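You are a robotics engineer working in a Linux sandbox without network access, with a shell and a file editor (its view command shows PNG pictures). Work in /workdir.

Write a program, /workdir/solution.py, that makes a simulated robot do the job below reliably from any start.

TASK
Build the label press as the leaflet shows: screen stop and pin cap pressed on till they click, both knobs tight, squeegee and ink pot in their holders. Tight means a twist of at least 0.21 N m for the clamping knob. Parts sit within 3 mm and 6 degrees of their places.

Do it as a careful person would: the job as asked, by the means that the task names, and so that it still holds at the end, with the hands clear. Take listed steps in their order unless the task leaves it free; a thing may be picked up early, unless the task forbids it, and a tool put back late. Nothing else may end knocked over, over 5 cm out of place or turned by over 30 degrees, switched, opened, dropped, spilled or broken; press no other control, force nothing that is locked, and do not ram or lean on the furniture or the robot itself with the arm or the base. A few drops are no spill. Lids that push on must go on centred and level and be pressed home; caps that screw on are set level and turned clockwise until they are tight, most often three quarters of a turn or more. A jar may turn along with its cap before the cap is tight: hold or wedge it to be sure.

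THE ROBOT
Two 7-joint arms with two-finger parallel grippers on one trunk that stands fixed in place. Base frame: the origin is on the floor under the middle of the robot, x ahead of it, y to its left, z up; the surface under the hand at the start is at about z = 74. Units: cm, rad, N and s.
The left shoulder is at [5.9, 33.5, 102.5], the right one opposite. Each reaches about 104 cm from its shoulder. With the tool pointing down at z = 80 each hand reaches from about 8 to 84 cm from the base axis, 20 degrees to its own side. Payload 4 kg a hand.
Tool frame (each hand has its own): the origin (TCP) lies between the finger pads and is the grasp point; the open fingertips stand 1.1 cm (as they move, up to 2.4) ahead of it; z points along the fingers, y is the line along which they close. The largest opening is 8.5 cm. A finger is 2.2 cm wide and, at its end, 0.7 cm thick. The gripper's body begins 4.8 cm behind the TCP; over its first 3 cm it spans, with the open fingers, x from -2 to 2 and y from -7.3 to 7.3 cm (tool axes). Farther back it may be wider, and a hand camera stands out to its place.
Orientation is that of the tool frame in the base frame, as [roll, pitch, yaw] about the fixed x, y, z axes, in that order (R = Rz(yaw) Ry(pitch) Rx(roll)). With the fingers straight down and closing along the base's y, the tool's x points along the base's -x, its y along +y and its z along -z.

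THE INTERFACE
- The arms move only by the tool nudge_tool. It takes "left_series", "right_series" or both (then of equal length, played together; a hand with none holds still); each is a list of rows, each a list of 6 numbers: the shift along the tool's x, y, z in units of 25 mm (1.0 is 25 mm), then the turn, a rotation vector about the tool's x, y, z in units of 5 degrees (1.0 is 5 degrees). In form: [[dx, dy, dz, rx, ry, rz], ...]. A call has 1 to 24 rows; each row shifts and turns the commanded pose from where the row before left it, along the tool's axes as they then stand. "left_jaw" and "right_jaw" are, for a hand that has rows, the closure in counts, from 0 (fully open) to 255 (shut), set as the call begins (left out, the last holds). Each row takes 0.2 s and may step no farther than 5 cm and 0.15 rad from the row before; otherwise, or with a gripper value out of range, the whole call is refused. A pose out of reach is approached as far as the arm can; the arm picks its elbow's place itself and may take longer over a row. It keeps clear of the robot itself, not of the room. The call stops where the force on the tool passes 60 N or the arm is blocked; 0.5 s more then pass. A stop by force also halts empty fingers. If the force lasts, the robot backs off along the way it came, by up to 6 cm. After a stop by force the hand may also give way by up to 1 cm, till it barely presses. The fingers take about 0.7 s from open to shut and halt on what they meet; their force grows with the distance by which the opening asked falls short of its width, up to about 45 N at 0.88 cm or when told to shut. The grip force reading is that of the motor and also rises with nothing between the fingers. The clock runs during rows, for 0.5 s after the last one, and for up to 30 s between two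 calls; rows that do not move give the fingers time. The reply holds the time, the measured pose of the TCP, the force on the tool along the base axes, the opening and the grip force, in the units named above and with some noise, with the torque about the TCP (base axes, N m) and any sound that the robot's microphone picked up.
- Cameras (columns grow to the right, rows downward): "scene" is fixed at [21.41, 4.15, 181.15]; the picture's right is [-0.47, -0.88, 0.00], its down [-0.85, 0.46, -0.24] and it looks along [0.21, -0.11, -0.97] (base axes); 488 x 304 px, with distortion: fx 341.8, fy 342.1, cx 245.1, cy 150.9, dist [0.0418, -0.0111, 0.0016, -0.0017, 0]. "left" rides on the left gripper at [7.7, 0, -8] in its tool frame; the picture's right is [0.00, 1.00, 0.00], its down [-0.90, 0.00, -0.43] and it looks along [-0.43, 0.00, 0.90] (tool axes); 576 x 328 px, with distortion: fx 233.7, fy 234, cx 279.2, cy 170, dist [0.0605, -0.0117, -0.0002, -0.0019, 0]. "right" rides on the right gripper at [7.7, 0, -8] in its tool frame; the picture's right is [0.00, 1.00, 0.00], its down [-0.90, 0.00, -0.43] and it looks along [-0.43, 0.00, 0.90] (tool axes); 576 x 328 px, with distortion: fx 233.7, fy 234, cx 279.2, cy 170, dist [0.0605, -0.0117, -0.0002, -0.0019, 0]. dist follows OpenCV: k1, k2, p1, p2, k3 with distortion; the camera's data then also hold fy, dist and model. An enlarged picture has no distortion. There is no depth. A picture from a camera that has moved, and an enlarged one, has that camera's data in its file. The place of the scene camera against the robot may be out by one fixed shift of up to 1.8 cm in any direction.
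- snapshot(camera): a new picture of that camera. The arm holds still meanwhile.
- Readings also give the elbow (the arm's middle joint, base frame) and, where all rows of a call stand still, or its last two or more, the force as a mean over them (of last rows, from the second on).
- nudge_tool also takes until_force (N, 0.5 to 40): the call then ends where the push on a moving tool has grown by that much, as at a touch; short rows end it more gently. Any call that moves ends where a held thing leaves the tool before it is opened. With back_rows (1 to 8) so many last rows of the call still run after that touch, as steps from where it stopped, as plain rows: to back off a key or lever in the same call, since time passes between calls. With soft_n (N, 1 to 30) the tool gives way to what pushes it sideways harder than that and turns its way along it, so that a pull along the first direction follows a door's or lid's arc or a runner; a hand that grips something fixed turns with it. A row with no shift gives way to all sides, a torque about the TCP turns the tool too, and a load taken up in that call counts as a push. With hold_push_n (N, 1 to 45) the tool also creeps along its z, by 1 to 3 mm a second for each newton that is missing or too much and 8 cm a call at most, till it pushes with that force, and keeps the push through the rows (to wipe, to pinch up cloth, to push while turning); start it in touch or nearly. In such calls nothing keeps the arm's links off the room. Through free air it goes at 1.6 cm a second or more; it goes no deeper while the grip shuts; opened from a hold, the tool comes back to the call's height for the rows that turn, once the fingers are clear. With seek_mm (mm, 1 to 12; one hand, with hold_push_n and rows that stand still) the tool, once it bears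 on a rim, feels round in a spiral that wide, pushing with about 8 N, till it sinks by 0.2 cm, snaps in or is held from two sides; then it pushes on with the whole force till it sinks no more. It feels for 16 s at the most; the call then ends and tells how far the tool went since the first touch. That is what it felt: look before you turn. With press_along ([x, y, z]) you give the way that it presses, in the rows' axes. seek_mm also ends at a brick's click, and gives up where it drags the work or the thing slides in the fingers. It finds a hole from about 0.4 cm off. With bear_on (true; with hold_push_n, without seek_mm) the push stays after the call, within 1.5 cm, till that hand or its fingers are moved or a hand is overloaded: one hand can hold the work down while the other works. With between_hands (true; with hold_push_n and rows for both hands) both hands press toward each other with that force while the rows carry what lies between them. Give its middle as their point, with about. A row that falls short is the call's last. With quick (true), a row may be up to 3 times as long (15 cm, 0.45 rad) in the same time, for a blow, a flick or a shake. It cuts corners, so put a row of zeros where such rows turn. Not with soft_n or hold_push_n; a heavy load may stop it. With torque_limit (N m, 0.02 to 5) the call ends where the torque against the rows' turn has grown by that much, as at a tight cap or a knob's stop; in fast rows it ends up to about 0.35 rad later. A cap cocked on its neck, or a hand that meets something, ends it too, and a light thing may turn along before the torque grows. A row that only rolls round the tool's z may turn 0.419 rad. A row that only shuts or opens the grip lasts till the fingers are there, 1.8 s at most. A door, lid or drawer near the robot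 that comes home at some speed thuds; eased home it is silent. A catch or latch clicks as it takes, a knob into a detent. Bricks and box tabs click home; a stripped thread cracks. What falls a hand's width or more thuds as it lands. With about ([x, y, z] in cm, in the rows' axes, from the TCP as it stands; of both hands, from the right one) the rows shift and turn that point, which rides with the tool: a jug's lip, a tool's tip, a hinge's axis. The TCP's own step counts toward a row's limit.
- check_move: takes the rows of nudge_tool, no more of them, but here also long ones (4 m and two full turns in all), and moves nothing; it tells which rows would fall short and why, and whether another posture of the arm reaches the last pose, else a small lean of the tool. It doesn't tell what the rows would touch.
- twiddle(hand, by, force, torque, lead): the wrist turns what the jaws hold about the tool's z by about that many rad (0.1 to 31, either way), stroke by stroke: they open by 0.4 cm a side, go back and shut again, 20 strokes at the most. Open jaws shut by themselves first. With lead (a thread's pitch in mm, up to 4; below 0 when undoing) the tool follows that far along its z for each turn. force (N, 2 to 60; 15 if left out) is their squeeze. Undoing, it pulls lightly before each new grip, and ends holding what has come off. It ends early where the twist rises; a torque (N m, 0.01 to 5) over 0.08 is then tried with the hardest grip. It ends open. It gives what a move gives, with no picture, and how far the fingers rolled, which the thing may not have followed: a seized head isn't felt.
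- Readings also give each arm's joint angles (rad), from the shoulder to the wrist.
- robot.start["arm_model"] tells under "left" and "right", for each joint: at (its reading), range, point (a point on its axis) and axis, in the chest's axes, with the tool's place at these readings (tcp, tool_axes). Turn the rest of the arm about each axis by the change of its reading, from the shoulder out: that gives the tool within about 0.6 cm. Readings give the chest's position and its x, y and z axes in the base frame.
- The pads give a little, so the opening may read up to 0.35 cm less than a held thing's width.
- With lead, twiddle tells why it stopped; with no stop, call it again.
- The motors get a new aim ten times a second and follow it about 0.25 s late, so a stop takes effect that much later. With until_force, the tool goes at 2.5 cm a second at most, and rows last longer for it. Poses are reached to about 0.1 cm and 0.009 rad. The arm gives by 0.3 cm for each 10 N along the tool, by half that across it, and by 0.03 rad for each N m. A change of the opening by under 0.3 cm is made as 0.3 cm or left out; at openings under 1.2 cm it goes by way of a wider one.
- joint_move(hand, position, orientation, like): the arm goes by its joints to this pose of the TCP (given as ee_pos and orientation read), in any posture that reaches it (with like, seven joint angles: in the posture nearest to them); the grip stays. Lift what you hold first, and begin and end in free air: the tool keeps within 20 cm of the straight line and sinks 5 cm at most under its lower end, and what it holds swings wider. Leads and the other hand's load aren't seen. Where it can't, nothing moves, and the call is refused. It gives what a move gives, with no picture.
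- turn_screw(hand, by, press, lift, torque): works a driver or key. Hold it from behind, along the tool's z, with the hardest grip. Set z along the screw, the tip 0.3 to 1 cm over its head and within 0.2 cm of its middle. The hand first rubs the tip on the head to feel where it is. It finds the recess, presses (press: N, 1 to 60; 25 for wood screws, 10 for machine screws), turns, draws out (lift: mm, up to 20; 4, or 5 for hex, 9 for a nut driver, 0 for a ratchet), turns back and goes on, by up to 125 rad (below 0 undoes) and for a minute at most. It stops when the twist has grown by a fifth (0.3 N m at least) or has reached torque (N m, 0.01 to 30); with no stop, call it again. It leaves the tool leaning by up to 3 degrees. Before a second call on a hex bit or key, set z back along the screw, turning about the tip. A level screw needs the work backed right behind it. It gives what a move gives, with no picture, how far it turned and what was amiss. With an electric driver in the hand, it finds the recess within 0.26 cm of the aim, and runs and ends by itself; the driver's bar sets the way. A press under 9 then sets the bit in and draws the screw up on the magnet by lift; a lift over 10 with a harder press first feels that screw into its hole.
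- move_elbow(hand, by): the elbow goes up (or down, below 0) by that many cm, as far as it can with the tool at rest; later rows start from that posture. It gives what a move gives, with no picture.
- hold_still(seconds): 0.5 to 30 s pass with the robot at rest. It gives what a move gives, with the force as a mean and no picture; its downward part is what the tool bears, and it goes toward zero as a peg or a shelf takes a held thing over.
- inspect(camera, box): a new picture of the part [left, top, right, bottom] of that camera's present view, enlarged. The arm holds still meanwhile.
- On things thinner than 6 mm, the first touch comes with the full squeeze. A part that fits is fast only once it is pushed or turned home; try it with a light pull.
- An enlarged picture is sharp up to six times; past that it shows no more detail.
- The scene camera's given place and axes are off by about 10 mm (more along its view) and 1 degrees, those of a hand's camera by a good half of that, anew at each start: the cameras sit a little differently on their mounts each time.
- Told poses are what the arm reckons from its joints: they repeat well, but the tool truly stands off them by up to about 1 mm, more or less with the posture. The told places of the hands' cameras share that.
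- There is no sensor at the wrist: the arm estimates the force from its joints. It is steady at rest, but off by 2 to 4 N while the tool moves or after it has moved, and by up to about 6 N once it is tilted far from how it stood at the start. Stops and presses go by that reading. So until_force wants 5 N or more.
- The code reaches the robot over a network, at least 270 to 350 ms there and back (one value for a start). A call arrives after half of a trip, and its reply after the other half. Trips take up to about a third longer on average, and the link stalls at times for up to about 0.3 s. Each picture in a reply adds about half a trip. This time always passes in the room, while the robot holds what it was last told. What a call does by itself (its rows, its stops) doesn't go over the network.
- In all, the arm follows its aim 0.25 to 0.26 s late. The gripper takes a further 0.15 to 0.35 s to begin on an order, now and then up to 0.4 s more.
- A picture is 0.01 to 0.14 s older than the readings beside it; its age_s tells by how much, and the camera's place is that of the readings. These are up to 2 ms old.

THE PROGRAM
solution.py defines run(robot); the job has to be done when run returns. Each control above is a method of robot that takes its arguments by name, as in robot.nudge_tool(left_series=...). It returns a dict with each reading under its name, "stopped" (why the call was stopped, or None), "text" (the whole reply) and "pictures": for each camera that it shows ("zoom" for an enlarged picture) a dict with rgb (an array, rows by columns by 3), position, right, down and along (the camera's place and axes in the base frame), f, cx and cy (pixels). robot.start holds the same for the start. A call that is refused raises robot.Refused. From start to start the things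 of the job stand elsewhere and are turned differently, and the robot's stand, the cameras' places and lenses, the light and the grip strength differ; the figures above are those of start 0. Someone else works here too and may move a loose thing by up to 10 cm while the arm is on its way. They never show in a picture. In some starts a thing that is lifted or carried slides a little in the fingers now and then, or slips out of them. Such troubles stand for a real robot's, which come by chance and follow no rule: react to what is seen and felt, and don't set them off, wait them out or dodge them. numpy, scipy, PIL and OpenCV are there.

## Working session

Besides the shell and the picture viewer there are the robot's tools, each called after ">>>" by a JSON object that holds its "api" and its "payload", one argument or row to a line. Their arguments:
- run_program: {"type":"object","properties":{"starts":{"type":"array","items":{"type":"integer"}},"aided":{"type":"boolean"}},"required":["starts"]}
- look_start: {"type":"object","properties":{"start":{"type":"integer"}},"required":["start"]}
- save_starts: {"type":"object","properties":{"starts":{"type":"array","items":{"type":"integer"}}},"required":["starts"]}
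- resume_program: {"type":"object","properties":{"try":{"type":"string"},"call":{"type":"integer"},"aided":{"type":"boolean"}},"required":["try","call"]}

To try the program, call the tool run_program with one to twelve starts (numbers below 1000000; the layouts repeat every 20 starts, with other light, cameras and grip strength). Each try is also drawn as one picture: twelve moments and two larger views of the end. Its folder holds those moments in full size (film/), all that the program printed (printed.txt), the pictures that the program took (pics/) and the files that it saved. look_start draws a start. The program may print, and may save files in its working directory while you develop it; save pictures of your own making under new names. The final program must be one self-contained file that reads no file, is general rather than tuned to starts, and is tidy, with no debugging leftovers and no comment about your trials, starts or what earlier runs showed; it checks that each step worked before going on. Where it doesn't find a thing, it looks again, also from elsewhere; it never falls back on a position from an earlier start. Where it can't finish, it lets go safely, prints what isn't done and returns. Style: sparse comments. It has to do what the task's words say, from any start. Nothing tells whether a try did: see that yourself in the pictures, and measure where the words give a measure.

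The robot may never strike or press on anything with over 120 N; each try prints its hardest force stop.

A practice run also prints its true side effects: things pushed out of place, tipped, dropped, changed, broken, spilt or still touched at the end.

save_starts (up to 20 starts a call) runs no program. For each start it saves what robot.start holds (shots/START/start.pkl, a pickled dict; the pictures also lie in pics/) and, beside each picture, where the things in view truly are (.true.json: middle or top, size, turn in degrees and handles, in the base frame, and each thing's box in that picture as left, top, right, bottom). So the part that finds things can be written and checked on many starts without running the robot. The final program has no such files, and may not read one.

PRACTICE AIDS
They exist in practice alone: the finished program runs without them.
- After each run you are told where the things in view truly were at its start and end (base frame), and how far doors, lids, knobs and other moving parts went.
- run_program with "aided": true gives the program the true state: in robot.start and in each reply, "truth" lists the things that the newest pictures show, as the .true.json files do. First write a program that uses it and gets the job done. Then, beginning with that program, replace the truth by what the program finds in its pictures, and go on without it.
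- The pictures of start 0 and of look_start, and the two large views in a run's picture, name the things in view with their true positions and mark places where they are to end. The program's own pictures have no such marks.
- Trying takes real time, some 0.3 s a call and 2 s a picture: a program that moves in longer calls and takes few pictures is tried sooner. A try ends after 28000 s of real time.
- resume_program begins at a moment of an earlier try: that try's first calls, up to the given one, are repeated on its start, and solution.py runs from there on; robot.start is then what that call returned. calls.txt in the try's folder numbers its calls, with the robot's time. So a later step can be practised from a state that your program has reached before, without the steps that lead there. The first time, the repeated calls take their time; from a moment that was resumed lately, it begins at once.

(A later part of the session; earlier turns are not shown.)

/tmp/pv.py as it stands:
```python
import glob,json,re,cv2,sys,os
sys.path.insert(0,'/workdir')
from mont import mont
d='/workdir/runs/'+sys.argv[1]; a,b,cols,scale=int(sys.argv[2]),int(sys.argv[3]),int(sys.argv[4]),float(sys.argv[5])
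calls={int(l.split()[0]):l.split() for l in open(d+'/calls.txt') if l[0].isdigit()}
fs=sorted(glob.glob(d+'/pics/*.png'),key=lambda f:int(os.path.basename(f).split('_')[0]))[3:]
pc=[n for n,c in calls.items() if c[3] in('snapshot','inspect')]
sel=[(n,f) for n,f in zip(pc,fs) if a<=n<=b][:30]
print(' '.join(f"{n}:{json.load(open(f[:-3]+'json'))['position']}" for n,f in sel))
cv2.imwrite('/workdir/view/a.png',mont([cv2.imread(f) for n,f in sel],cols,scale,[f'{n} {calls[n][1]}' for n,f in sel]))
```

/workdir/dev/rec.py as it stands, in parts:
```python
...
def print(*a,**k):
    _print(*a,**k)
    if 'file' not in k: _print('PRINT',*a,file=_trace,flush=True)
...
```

>>> {"api": "resume_program", "payload": {
  "try": "040_start715",
  "call": 498,
  "aided": true
}}

```text
start 715: the program crashed; ended at 841 s after 8 calls; force stops 0; side effects: lp pin is still touched; lp keeper is still touched; picture: runs/041_start715/film.png
truly, at the start (base frame, cm): press base middle [39.5, -22.2, 77.3], turned -91.0 degrees; platen post middle [29.6, 19.9, 76.0], turned -86.0 degrees; label platen middle [39.7, 12.5, 75.0], turned -97.0 degrees; hinge block middle [46.1, -2.1, 77.7], turned -120.0 degrees; hinge block middle [59.5, -21.9, 77.7], turned 167.0 degrees; press head middle [74.9, -40.7, 75.7], turned -46.0 degrees; hinge pin middle [56.4, 8.4, 76.4], turned 0.0 degrees; printing screen middle [36.5, -51.5, 74.7], turned 180.0 degrees; clamp bar middle [61.6, -13.8, 74.5], turned 72.0 degrees; squeegee middle [56.1, 21.5, 74.9], turned -88.0 degrees; white ink pot middle [37.4, 4.3, 76.0], turned 113.0 degrees; pin cap middle [50.5, -39.0, 75.0], turned 82.0 degrees; screen stop middle [32.3, -5.1, 74.9], turned -154.0 degrees; clamping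 knob middle [50.8, -58.6, 75.1], turned -11.0 degrees; clamping knob middle [42.8, -38.1, 75.1], turned -115.0 degrees; leaflet middle [78.0, -8.9, 87.3], turned -84.0 degrees
truly, at the end (base frame, cm): press base middle [39.5, -22.2, 77.3], turned -91.0 degrees; platen post middle [36.3, -22.1, 76.7], turned -1.0 degrees; label platen middle [36.3, -22.1, 78.7], turned -91.0 degrees; hinge block middle [50.2, -16.8, 78.5], turned 89.0 degrees; hinge block middle [50.0, -27.4, 79.3], turned 89.0 degrees; press head middle [48.1, -21.9, 81.3], turned -91.0 degrees; hinge pin middle [50.1, -21.7, 80.9], turned -27.0 degrees; printing screen middle [36.5, -51.5, 74.7], turned 180.0 degrees; clamp bar middle [61.6, -13.8, 74.5], turned 72.0 degrees; squeegee middle [56.1, 21.5, 74.9], turned -88.0 degrees; white ink pot middle [37.4, 4.3, 76.0], turned 113.0 degrees; pin cap middle [49.9, -29.3, 81.5], turned 171.0 degrees; screen stop middle [28.8, -22.0, 77.4], turned 31.0 degrees; clamping knob middle [50.8, -58.6, 75.1], turned -11.0 degrees; clamping knob middle [42.8, -38.1, 75.1], turned -115.0 degrees; leaflet middle [78.0, -8.9, 87.3], turned -84.0 degrees
start 823.6 R [49.87, -30.52, 82.54] [-1.7, -8.0, -1.8] 2.0 L [50.2, -11.41, 82.35] [1.4, 5.5, 0.6] None None {'press base': None, 'hinge pin': None, 'pin cap': None, 'clamping knob': None}
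[[-0.01 -1.   -0.  ]
 [-0.97  0.01  0.22]
 [-0.22  0.01 -0.97]] [[ 0.01  1.   -0.01]
 [ 0.94 -0.01 -0.33]
 [-0.33 -0.01 -0.94]]
sq0.40 826.0 R [49.81, -30.51, 82.56] [-0.9, -13.7, -1.6] 2.0 L [50.23, -11.43, 82.36] [-0.3, 11.1, 2.1] None None {'press base': None, 'hinge pin': None, 'pin cap': None, 'clamping knob': None}
sq0.40 828.4 R [49.82, -30.49, 82.59] [-2.2, -19.9, -0.7] 2.0 L [50.33, -11.46, 82.35] [-2.6, 19.2, 4.6] None None {'press base': None, 'hinge pin': None, 'pin cap': None, 'clamping knob': None}
sq0.40 830.8 R [49.85, -30.47, 82.74] [-2.2, -25.1, 0.3] 2.0 L [50.39, -11.49, 82.31] [-3.0, 24.8, 6.3] None None {'press base': None, 'hinge pin': None, 'pin cap': None, 'clamping knob': None}
sq0.40 833.2 R [49.89, -30.41, 82.74] [-3.7, -30.4, 1.8] 2.0 L [50.42, -11.52, 82.27] [-3.7, 31.0, 7.8] None None {'press base': None, 'hinge pin': None, 'pin cap': None, 'clamping knob': None}
sq0.40 835.6 R [49.89, -29.83, 82.65] [0.6, -29.2, -2.1] 2.0 L [50.32, -12.17, 82.27] [-5.5, 29.6, 7.8] None None {'press base': None, 'hinge pin': None, 'pin cap': None, 'clamping knob': None}
sq0.40 838.0 R [49.89, -29.81, 82.67] [-0.6, -34.6, -1.6] 2.0 L [50.33, -12.19, 82.27] [-8.1, 37.4, 10.3] None None {'press base': None, 'hinge pin': None, 'pin cap': None, 'clamping knob': None}
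sq0.40 840.3 R [49.88, -29.78, 82.7] [-0.9, -40.5, -1.5] 2.0 L [50.34, -12.21, 82.28] [-9.8, 43.1, 12.5] None None {'press base': None, 'hinge pin': None, 'pin cap': None, 'clamping knob': None}
Traceback (most recent call last):
  File "solution.py", line 16, in run
    show('pic',robot.snapshot(camera='right'))
    ~~~~^^^^^^^^^^^^^^^^^^^^^^^^^^^^^^^^^^^^^^
  File "solution.py", line 8, in show
    print(tag,r['t'],'R',r['right_ee_pos'],r['right_force'],r['right_opening'],'L',r['left_ee_pos'],r['left_force'],r.get('heard'),r['stopped'],tr)
              ~^^^^^
KeyError: 't'
```

```bash
cd /workdir && ls dev && sed -n '/    def let_go/,/^    def [a-z_]*(self.*:$/p' src/*.py | head -30; sed -n '/^def pin_shape/,/^def screen/p' src/b_models.py | head -30; grep -c "^squeeze" runs/03[3-9]*/trace.txt | awk -F: '{c[$2]++} END {for (k in c) print k" squeezes: "c[k]" runs"}'; grep -l "does not click" runs/0[2-3]*/trace.txt runs/0[2-4]*/printed.txt | tr '\n' ' '
cat > solution.py <<'EOF'
import numpy as np
from scipy.spatial.transform import Rotation as Ro
def run(robot):
    st=dict(robot.start); way=np.array([0.0175,1.0,0])
    def truth(r):
        print('   ',[(t['name'],*[v for k,v in t.items() if 'middle' in k]) for t in r.get('truth',[]) if any(k in t['name'] for k in('hinge','cap'))])
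    def show(tag,r):
        st.update(r)
        print(tag,'R',r['right_ee_pos'],r['right_force'],r['right_opening'],'L',r['left_ee_pos'],r['left_force'],r.get('heard'),r['stopped'])
        return r
    def R(h): return Ro.from_euler('xyz',st[h+'_orientation']).as_matrix()
    def sq(by):
        n=max(1,round(abs(by)/0.05)) if by>0 else 3
        kw={h+'_series':[[*(s*way@R(h)*by/n/2.5).tolist(),0,0,0]]*n for h,s in(('right',1),('left',-1))}
        r=show('sq%.2f'%by,robot.nudge_tool(**kw))
        return (way@r['left_force']-way@r['right_force'])/2
    def mv(h,d,n,**k): return show('mv',robot.nudge_tool(**{h+'_series':[[*(np.array(d)@R(h)/n/2.5).tolist(),0,0,0]]*n},**k))
    print([t for t in robot.start['truth'] if 'cap' in t['name']]); truth(robot.start)
    for _ in range(7): f=sq(0.4)
    truth(robot.snapshot(camera='right'))
    for _ in range(4):
        if f>4: f=sq(-0.035*f)
    truth(robot.snapshot(camera='right'))
    mv('right',(0,0,0),5,right_jaw=140); mv('right',(0,0,4),4); truth(robot.snapshot(camera='right'))
    mv('right',-way*4.5,4,right_jaw=255); mv('right',(0,0,-4.3),4); truth(robot.snapshot(camera='right'))
    mv('right',way*4,16,until_force=7); mv('left',-way*2,8,until_force=7)
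    for _ in range(7):
        f=sq(0.4)
        if f>36 or st.get('heard'): break
    for _ in range(4):
        if f>4: f=sq(-0.035*f)
    truth(robot.snapshot(camera='right'))
EOF
```

```text
base.pkl
chk.py
data.py
drop.py
env.py
fix0.pkl
goto0.py
kin0.py
lib0.py
m_base.py
m_parts.py
mk_checks.py
mk_places.py
ortho.py
pin.py
prep.pkl
prep.py
rec.py
sq.py
t_id2.py
t_ident.py
t_places.py
tools.py
truth.py
x_scan.py
x_survey.py
    def let_go(self, hand, spare, away=Z * HOVER):
        """Opens the fingers and draws them away. The thing is known where it was left."""
        thing, hand.held = hand.held, None
        thing.T = hand.T @ hand.grip
        hand.set_jaw(hand.width + 0.25 + spare)
        self.things.append(thing)
        hand.line(shifted(hand.T, unit(away) * 2), step=1)
        hand.line(shifted(hand.T, away - unit(away) * 2), step=2.5)
        return thing

    def set_down(self, hand, target):
def pin_shape():
    s = Shape(0.15).prism(circle(0.39, 24), 0, 13.3, ALONG_X, foot=0, top=0, paint="metal")
    s.prism(circle(0.39, 24), 13.3, 13.68, ALONG_X, foot=0, top=-1, side=0.5, paint="metal", taper=circle(0.3, 24))
    return s.prism(circle(1.14, 24), -1.9, 0, ALONG_X, side=2, paint="red").done()


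def cap_shape():
    s = Shape(0.12).prism(circle(1.15, 6), 0.04, 2.16, ALONG_X, paint="red")
    s.rim(circle(0.42, 6), 0.12, ALONG_X, -1)
    return s.rim(circle(1.16, 6), 1.25, ALONG_X, weight=0.0).done()


def screen_shape():
0 squeezes: 5 runs
2 squeezes: 10 runs
3 squeezes: 2 runs
runs/020_start101/trace.txt runs/020_start101/printed.txt runs/040_start711/printed.txt 
```

>>> {"api": "resume_program", "payload": {
  "try": "040_start715",
  "call": 498,
  "aided": true
}}

```text
start 715: the program ran to its end; ended at 867 s after 26 calls; force stops 0; side effects: lp pin is still touched; lp keeper is still touched; picture: runs/042_start715/film.png
truly, at the start (base frame, cm): press base middle [39.5, -22.2, 77.3], turned -91.0 degrees; platen post middle [29.6, 19.9, 76.0], turned -86.0 degrees; label platen middle [39.7, 12.5, 75.0], turned -97.0 degrees; hinge block middle [46.1, -2.1, 77.7], turned -120.0 degrees; hinge block middle [59.5, -21.9, 77.7], turned 167.0 degrees; press head middle [74.9, -40.7, 75.7], turned -46.0 degrees; hinge pin middle [56.4, 8.4, 76.4], turned 0.0 degrees; printing screen middle [36.5, -51.5, 74.7], turned 180.0 degrees; clamp bar middle [61.6, -13.8, 74.5], turned 72.0 degrees; squeegee middle [56.1, 21.5, 74.9], turned -88.0 degrees; white ink pot middle [37.4, 4.3, 76.0], turned 113.0 degrees; pin cap middle [50.5, -39.0, 75.0], turned 82.0 degrees; screen stop middle [32.3, -5.1, 74.9], turned -154.0 degrees; clamping knob middle [50.8, -58.6, 75.1], turned -11.0 degrees; clamping knob middle [42.8, -38.1, 75.1], turned -115.0 degrees; leaflet middle [78.0, -8.9, 87.3], turned -84.0 degrees
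truly, at the end (base frame, cm): press base middle [39.5, -22.2, 77.3], turned -91.0 degrees; platen post middle [36.3, -22.1, 76.7], turned -1.0 degrees; label platen middle [36.3, -22.1, 78.7], turned -91.0 degrees; hinge block middle [50.1, -17.0, 78.4], turned 89.0 degrees; hinge block middle [50.0, -27.7, 78.4], turned 89.0 degrees; press head middle [48.1, -22.3, 80.9], turned -91.0 degrees; hinge pin middle [50.1, -22.0, 80.4], turned -1.0 degrees; printing screen middle [36.5, -51.5, 74.7], turned 180.0 degrees; clamp bar middle [61.6, -13.8, 74.5], turned 72.0 degrees; squeegee middle [56.1, 21.5, 74.9], turned -88.0 degrees; white ink pot middle [37.4, 4.3, 76.0], turned 113.0 degrees; pin cap middle [50.0, -29.8, 80.4], turned 179.0 degrees; screen stop middle [28.8, -22.0, 77.4], turned 31.0 degrees; clamping knob middle [50.8, -58.6, 75.1], turned -11.0 degrees; clamping knob middle [42.8, -38.1, 75.1], turned -115.0 degrees; leaflet middle [78.0, -8.9, 87.3], turned -84.0 degrees
0.39, -11.52, 82.27] [-3.1, 31.2, 7.7] None None
sq0.40 R [49.9, -29.84, 82.63] [0.2, -29.4, -2.4] 2.0 L [50.3, -12.16, 82.27] [-3.1, 28.9, 8.0] None None
sq0.40 R [49.9, -29.82, 82.66] [-1.1, -34.9, -2.3] 2.0 L [50.32, -12.17, 82.28] [-5.9, 36.0, 10.3] None None
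sq0.40 R [49.88, -29.78, 82.7] [-1.4, -40.8, -2.0] 2.0 L [50.34, -12.18, 82.28] [-7.4, 42.6, 12.5] None None
    [('hinge block',), ('hinge block',), ('hinge pin',), ('pin cap',)]
sq-1.46 R [49.9, -29.86, 82.62] [-0.3, -19.9, -1.5] 2.0 L [50.31, -12.14, 82.25] [-0.7, 21.6, 8.0] None None
sq-0.73 R [49.91, -29.93, 82.57] [1.1, -9.0, -3.1] 2.0 L [50.29, -12.11, 82.25] [2.3, 9.4, 3.7] None None
sq-0.32 R [49.85, -29.94, 82.5] [1.1, -4.5, -3.6] 2.0 L [50.19, -12.11, 82.23] [3.3, 3.9, 1.5] None None
sq-0.15 R [49.79, -29.96, 82.51] [1.4, -1.8, -4.8] 2.0 L [50.16, -12.11, 82.21] [2.4, 1.9, 0.9] None None
    [('hinge block',), ('hinge block',), ('hinge pin',), ('pin cap',)]
mv R [49.92, -29.89, 82.62] [0.2, 0.0, -1.4] 3.8 L [50.12, -12.32, 82.27] [3.0, -1.4, 1.4] None None
mv R [49.88, -29.86, 86.66] [1.0, 1.0, -2.4] 3.8 L [50.12, -12.32, 82.26] [3.2, -1.4, 1.2] None None
    [('hinge block',), ('hinge block',), ('hinge pin',), ('pin cap',)]
mv R [49.8, -34.35, 86.6] [0.1, 1.5, -0.5] 0.0 L [50.12, -12.32, 82.27] [3.2, -1.3, 1.3] None None
mv R [49.82, -34.35, 82.3] [-1.4, 0.0, -0.2] 0.0 L [50.12, -12.32, 82.27] [3.4, -1.3, 1.3] None None
    [('hinge block',), ('hinge block',), ('hinge pin',), ('pin cap',)]
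mv R [49.87, -32.21, 82.3] [-1.8, -1.5, -0.9] 0.0 L [50.12, -12.19, 82.25] [3.8, -0.8, 0.8] None stopped in row 12 (right hand): the force on the tool changed by as much as was asked; the commanded pose now lies on the row's line, as far along as the tool got
mv R [49.83, -32.41, 82.27] [-1.7, -3.3, -1.0] 0.0 L [50.18, -12.39, 82.27] [2.0, 1.5, -0.5] None stopped in row 4 (left hand): the force on the tool changed by as much as was asked; the commanded pose now lies on the row's line, as far along as the tool got
sq0.40 R [49.87, -32.34, 82.28] [-1.7, -8.8, -0.8] 0.0 L [50.17, -12.4, 82.25] [0.5, 6.4, 1.5] None None
sq0.40 R [49.87, -32.35, 82.4] [-3.1, -14.7, 1.6] 0.0 L [50.26, -12.48, 82.26] [-1.4, 12.5, 3.3] snap None
sq-0.48 R [49.88, -32.41, 82.37] [-2.2, -7.8, 0.8] 0.0 L [50.24, -12.45, 82.25] [-0.9, 5.9, 2.1] None None
sq-0.24 R [49.88, -32.43, 82.35] [-2.3, -5.2, 1.2] 0.0 L [50.16, -12.42, 82.26] [1.5, 2.5, 0.1] None None
    [('hinge block',), ('hinge block',), ('hinge pin',), ('pin cap',)]
```

```bash
cd /workdir && cp /tmp/final_040.py solution.py; head -3 runs/042_start715/printed.txt | cut -c1-500; echo; for f in runs/0[1-3]*/trace.txt; do if grep -q "press is built" $(dirname $f)/printed.txt && grep -q "plan screen stop" $f; then echo -n "$(grep -c 'heard: .*snap' $f) "; fi; done; echo; for f in runs/039_start60[0-6]/trace.txt; do grep -B9 -m1 "^squeeze" $f | grep "nudge\|short" | cut -c1-150; echo; done | head -48; sed -n '/^class Hand/,/    def push/p' src/d_hand.py
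```

```text
[{'name': 'pin cap', 'centre': [49.9, -30.0, 81.4], 'size': [2.0, 2.3, 2.2], 'yaw': 168.0, 'tilt': 97, 'foot_top_z': [79.8, 83.0]}]
    [('hinge block',), ('hinge block',), ('hinge pin',), ('pin cap',)]
sq0.40 R [49.82, -30.49, 82.55] [-1.2, -13.8, -1.3] 2.0 L [50.23, -11.43, 82.36] [-0.3, 11.0, 2.0] None None

2 2 2 2 2 2 2 2 2 2 2 2 2 2 2 2 2 2 2 2 2 2 2 2 2 2 2 2 2 2 2 2 2 2 2 2 2 2 2 2 2 2 2 2 2 2 2 2 2 2 2 2 2 2 2 2 2 2 2 2 2 2 2 2 2 2 2 2 2 2 2 2 2 2 2 2 
 # 461 744.8 nudge r1 [59.68, -29.53, 82.44] F[-0.3, 0.8, 0.0] w2.31 
 # 462 747.6 nudge r9 [59.91, -27.39, 82.26] F[1.7, -0.8, -2.5] w2.31 {'until_force': 9} 
short -0.16
 # 463 749.1 nudge l3 [61.99, -8.98, 82.45] F[-0.5, 0.4, -0.9] w0.0 r3 [59.92, -27.39, 82.28] F[1.7, -0.4, -2.7] w2.31 
 # 464 751.5 nudge l8 [62.06, -9.1, 82.49] F[-1.1, 5.5, 0.1] w0.0 r8 [60.0, -27.28, 82.35] F[1.6, -4.8, -2.4] w2.31 

 # 476 763.0 nudge r1 [47.89, -30.57, 82.37] F[-1.4, -1.8, -1.3] w2.32 stops so far: 1
 # 477 765.6 nudge r9 [47.95, -28.42, 82.42] F[-0.3, -3.8, -4.0] w2.32 {'until_force': 9} stops so far: 1
short -0.1
 # 478 767.1 nudge l3 [47.99, -9.61, 82.41] F[1.8, 2.2, 2.2] w0.0 r3 [47.95, -28.4, 82.43] F[-0.3, -3.4, -3.9] w2.32 stops so far: 1
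 # 479 769.5 nudge l8 [48.07, -9.64, 82.45] F[0.4, 8.7, 4.7] w0.0 r8 [47.96, -28.4, 82.39] F[-0.7, -7.8, -2.8] w2.32 stops so far: 1

 # 475 754.3 nudge l1 [38.05, -12.84, 82.3] F[2.9, -1.0, -1.0] w2.32 
 # 476 757.0 nudge l9 [38.15, -14.96, 82.29] F[2.0, -0.5, -2.1] w2.32 {'until_force': 9} 
short -0.14
 # 477 758.4 nudge l3 [38.14, -14.97, 82.31] F[1.9, -0.7, -2.5] w2.32 r3 [38.84, -32.39, 82.8] F[-1.0, 0.8, -0.8] w0.0 
 # 478 761.0 nudge l8 [38.22, -14.93, 82.25] F[2.0, 5.1, 0.0] w2.32 r8 [38.88, -32.29, 82.84] F[-0.6, -6.3, 0.2] w0.0 

 # 475 757.6 nudge l1 [43.77, -8.74, 82.36] F[-0.8, -1.3, -0.3] w2.3 
 # 476 760.3 nudge l9 [44.02, -10.02, 82.34] F[-0.8, 2.2, -0.3] w2.3 {'until_force': 9} stopped in row 9 (left hand): TOUCH
short 0.71
 # 477 764.2 nudge l3 [44.16, -11.31, 82.32] F[0.2, 1.4, -1.3] w2.3 {'hold_push_n': 12, 'press_along': [-0.97, -0.01, 0.26], 'seek_mm': 3} the left to
short -0.51
 # 478 765.6 nudge l3 [44.18, -11.31, 82.33] F[0.3, 1.0, -1.3] w2.3 r3 [46.32, -29.37, 82.52] F[-0.9, 0.3, 0.8] w0.0 
 # 479 768.1 nudge l8 [44.22, -11.3, 82.28] F[-2.0, 7.3, -0.5] w2.27 r8 [46.38, -29.33, 82.54] F[-1.6, -5.2, 0.1] w0.0 

 # 443 768.5 nudge r1 [44.23, -39.8, 82.36] F[0.1, 1.7, 1.0] w2.31 
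 # 444 771.6 nudge r9 [44.32, -38.46, 82.38] F[1.4, -1.6, -1.3] w2.31 {'until_force': 9} stopped in row 9 (right hand): TOUCH
short 0.7
 # 445 776.5 nudge r3 [44.42, -37.24, 82.4] F[1.5, -0.3, -3.2] w2.28 {'hold_push_n': 12, 'press_along': [-0.96, 0.01, 0.27], 'seek_mm': 3} the right t
short -0.42
 # 446 778.0 nudge l3 [45.47, -19.02, 82.58] F[-0.1, 1.2, -0.7] w0.0 r3 [44.4, -37.23, 82.4] F[1.7, -0.3, -3.3] w2.28 
 # 447 780.5 nudge l8 [45.54, -19.13, 82.56] F[-2.2, 7.8, 0.7] w0.0 r8 [44.39, -37.23, 82.41] F[0.5, -6.6, -2.5] w2.28 

 # 451 718.5 nudge r1 [48.12, -36.32, 82.45] F[-1.0, -0.1, 0.1] w2.32 
 # 452 721.2 nudge r9 [48.08, -35.04, 82.41] F[-0.1, -1.8, 0.7] w2.32 {'until_force': 9} stopped in row 9 (right hand): TOUCH
short 0.71
 # 453 728.7 nudge r3 [47.84, -33.8, 82.42] F[-0.9, -1.2, 1.8] w2.32 {'hold_push_n': 12, 'press_along': [-0.96, -0.0, 0.27], 'seek_mm': 3} the right t
short -0.44
 # 454 730.2 nudge l3 [48.16, -15.55, 82.42] F[-1.6, 0.5, 0.0] w0.0 r3 [47.84, -33.8, 82.42] F[-0.8, -0.9, 1.4] w2.32 
 # 455 732.5 nudge l8 [48.24, -15.61, 82.4] F[-2.3, 5.5, 1.2] w0.0 r8 [47.85, -33.79, 82.44] F[-1.1, -6.6, 1.6] w2.32 

class Hand:
    def __init__(self, job, name):
        self.job, self.robot, self.name = job, job.robot, name
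        start = self.robot.start
        self.arm = Arm(start["arm_model"][name], np.array(start["chest position"]))
        self.side = 1 if name == "left" else -1
        self.fix, self.offset, self.bias, self.mounts = np.eye(4), np.eye(4), np.zeros(3), []
        self.held, self.grip, self.width, self.tint = None, None, 0.0, None
        self.parked, self.mean, self.usual = False, self.told, np.zeros(3)
        self.lens = start["pictures"][name]
        self.first = self.take_in(self.lens)

    def reading(self, what):
        return np.array(self.job.state[f"{self.name}_{what}"], float)

    @property
    def opening(self):
        return float(self.reading("opening"))

    @property
    def told(self):
        return frame(self.reading("ee_pos"), Rotation.from_euler("xyz", self.reading("orientation")).as_matrix())

    @property
    def T(self):
        """The tool's pose, in the terms of the camera's last picture; offset is what the base's look has added."""
        return self.offset @ shifted(self.told, self.bias)

    @property
    def load(self):
        """The held thing's corners."""
        return apply(self.T @ self.grip, self.held.shape.corners)

    @property
    def camera(self):
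        return self.T @ self.mount @ self.fix

    def take_in(self, pic):
        view = View(pic, self.fix, self.tint)
        if len(self.mounts) < 12:
            self.mounts.append(inv(self.told) @ view.told)
            mounts = np.array(self.mounts)
            self.mount = frame(mounts[:, :3, 3].mean(0), Rotation.from_matrix(mounts[:, :3, :3]).mean().as_matrix())
        view.mount, view.fingers = self.mount, [finger_shape(round(self.opening, 1))]
        self.bias = view.tool[:3, 3] - self.told[:3, 3]
        view.told = self.offset @ view.told
        return view

    def picture(self, points=None, margin=1.0):
        """The whole view, or an enlargement round these points."""
        lens = self.lens
        h, w = lens["rgb"].shape[:2]
        if points is not None:
            C = apply(inv(self.camera), np.reshape(points, (-1, 3)))
            C = C[C[:, 2] > 2]
        if points is None or not len(C):
            return self.take_in(self.job.call("snapshot", camera=self.name)["pictures"][self.name])
        xy = C[:, :2] / C[:, 2:]
        r2 = np.minimum((xy * xy).sum(1, keepdims=True), 2.5)
        k1, k2 = lens.get("dist", (0, 0))[:2]
        uv = xy * (1 + k1 * r2 + k2 * r2 * r2) * lens["f"] + (lens["cx"], lens["cy"])
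        pad = margin * lens["f"] / C[:, 2].mean()
        low, high = np.clip(uv.min(0) - pad, 0, (w, h)), np.clip(uv.max(0) + pad, 0, (w, h))
        size = np.array([w, h]) * np.clip(((high - low) / (w, h)).max(), 1 / 6, 1)
        low = np.clip((low + high - size) / 2, 0, (w, h) - size)
        box = [int(v) for v in (*low, *(low + size))]
        return self.take_in(self.job.call("inspect", camera=self.name, box=box)["pictures"]["zoom"])

    def play(self, rows, jaw=None, **options):
        if jaw is not None:
            options[f"{self.name}_jaw"] = int(np.clip(round(255 * (1 - jaw / OPEN)), 0, 255))
        for k in range(0, len(rows), 24):
            reply = self.job.call("nudge_tool", **{f"{self.name}_series": rows[k:k + 24]}, **options)
            self.reckon(rows[k:k + 24])
            if reply["stopped"]:
                break
        return reply

    def reckon(self, rows):
        """Each move ends with an error of its own; mean is the pose about which they scatter."""
        for row in np.array(rows):
            self.mean = self.mean @ frame(row[:3] * 2.5, rot(row[3:] * rad(5)))
        miss = gap(self.mean, self.told)
        self.mean = nudged(self.mean, miss * (0.35 if norm(miss[:3]) < 0.17 and norm(miss[3:]) < 0.012 else 1))

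    def line(self, T, step=4.8, jaw=None, rest=0, lap=0, **options):
        A = self.offset @ shifted(self.mean, self.bias)
        return self.play(rows_through([A, *swing(A, T, lap, step)]) + [[0.0] * 6] * rest, jaw, **options)

    def set_jaw(self, width):
        return self.play([[0.0] * 6], width)

    def push(self, T, force, step=0.25):
```

```bash
cd /workdir && python3 /tmp/pv.py 040_start715 474 494 3 0.8 | cut -c1-400; sed -n '/    def regard/,/    def let_go/p' src/g_move.py
```

```text
474:[49.1, -49.14, 89.69] 480:[48.95, -48.9, 89.45] 490:[49.75, -43.42, 87.98] 491:[49.75, -43.42, 87.98] 493:[49.87, -42.07, 88.13] 494:[49.87, -42.07, 88.11]
    def regard(self, hand, views):
        """Finds how the held thing sits in the fingers. The hand's own view comes last."""
        hand.check()
        shape, tool = hand.held.shape, views[-1].tool
        T = tool @ hand.grip
        about = tool @ frame([0, 0, fingertip(hand.width) - 0.8])
        others = self.near(apply(T, shape.mid), 4, [hand.held]) + views[-1].screens * (len(views) > 1)
        step = min(0.05, 0.2 / shape.radius)
        fits = [refine(shape, T, views, IN_HAND, FINE + FINE[-3:], others, about=about)]
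        for across, along, turns in ((1.2, 1.05, span(9 * step, step)), (min(shape.radius, 4), 1.5, span(8 * step, 2 * step))):
            slides = np.array(list(itertools.product(span(across, 0.15), span(along, 0.15) + along - 0.6, turns)))
            poses = about @ np.array([frame([x, 0, z], rot(Y * a)) for x, z, a in slides]) @ inv(about) @ T
            slid = best_of(shape, poses, T, views, others, 11, np.minimum(0.05 * np.linalg.norm(slides * (1, 1, 4), axis=1), 0.09))
            fits.append(refine(shape, slid, views, IN_HAND * (1.5, 1, 1.5, 1, 1.5, 1), FINE + FINE[-3:], others, about=about))
        canvas = Canvas(views[-1], about[:3, 3], 8)
        merits = [(fit.support + fit.weakest) / 2 + 0.3 * canvas.judge(shape, fit.T)[0] - 0.1 * min(norm(gap(T, fit.T)[:3]), 1.6)
                  for fit in fits]
        note("regard", hand.held.name, *[(gap(np.eye(4), inv(about) @ f.T @ inv(T) @ about).round(2), round(f.support, 2), round(m, 2)) for f, m in zip(fits, merits)])  #dev
        best = 1 + int(merits[2] > merits[1] + 0.04)
        # One camera tells little of depth, so a slide counts only where it shows across the view.
        shift = max(np.ptp([view.pixels(apply(fits[k].T, shape.P[::7])) for k in (0, best)], axis=0).max()
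                    * norm(view.eye - about[:3, 3]) / view.f for view in views)
        fit = fits[best if merits[best] > merits[0] + 0.04 and shift > 0.12 else 0]
        hand.grip = inv(tool) @ fit.T
        return fit

    def let_go(self, hand, spare, away=Z * HOVER):
```

View /workdir/view/a.png

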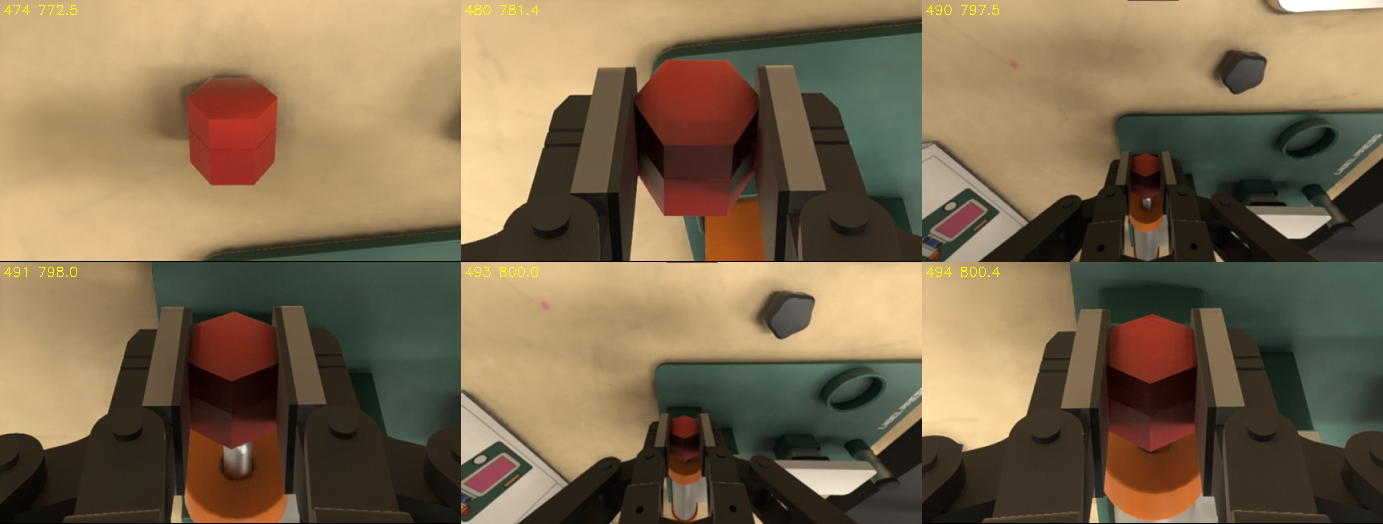

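```bash
cd /workdir && python3 /tmp/pv.py 040_start711 440 560 6 0.42 | cut -c1-100; sed -n '/    def set_down/,/    def fetch/p' src/g_move.py; grep -n "hand.width" src/g_move.py | head; cat /tmp/ed.py
```

```text
446:[54.88, -2.88, 96.97] 447:[54.88, -2.88, 96.97] 454:[55.3, -10.37, 106.52] 455:[55.3, -10.36, 10
    def set_down(self, hand, target):
        tool = target @ inv(hand.grip)
        hand.travel(shifted(tool, Z * 3), then=[tool])
        self.regard(hand, [hand.picture(hand.load, 1.0)])
        tool = target @ inv(hand.grip)
        hand.check(hand.line(shifted(tool, Z * 1.0), step=2))
        hand.push(shifted(tool, -Z * 0.15), 6)
        thing = self.let_go(hand, 0.9)
        thing.T = frame([*thing.T[:2, 3], target[2, 3]], target[:3, :3])

    def choose(self, thing, way, handicaps):
        """The cheapest plan that the robot, too, finds within its reach."""
        bans = dict(self.bans)
        for _ in range(8):
            plan = Planner(self, thing).plan(way, handicaps)
            if plan.cost > 7.5:
                plan = min(plan, Planner(self, thing, True).plan(way, handicaps), key=lambda plan: plan.cost)
            if plan.cost == np.inf:
                self.forget(thing, True)
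                raise Trouble(f"no grasp suits the {thing.name}")
            self.make_way(plan.hand)
            if all(plan.hand.can_reach(T @ plan.grasp) for T in (thing.T @ plan.turn, plan.target)):
                break
            note("out of reach")  #dev
            self.shun(plan, 3)
        self.bans = bans
        return plan

    def fetch(self, kind, way, handicaps):
58:        hand.held, hand.grip, hand.width, thing.cradled = thing, inv(plan.grasp), hand.opening, False
68:        about = tool @ frame([0, 0, fingertip(hand.width) - 0.8])
93:        hand.set_jaw(hand.width + 0.25 + spare)
155:        if hand.held and abs(hand.opening - hand.width) < 0.45:
def sub(f,a,b,n=1):
    f='/workdir/'+f; s=open(f).read(); assert s.count(a)>=1,(f,a); open(f,'w').write(s.replace(a,b) if n==0 else s.replace(a,b,n))
def between(f,a,b,new):
    f='/workdir/'+f; s=open(f).read(); i=s.index(a); j=s.index(b,i+1) if b else len(s); open(f,'w').write(s[:i]+new+s[j:])
```

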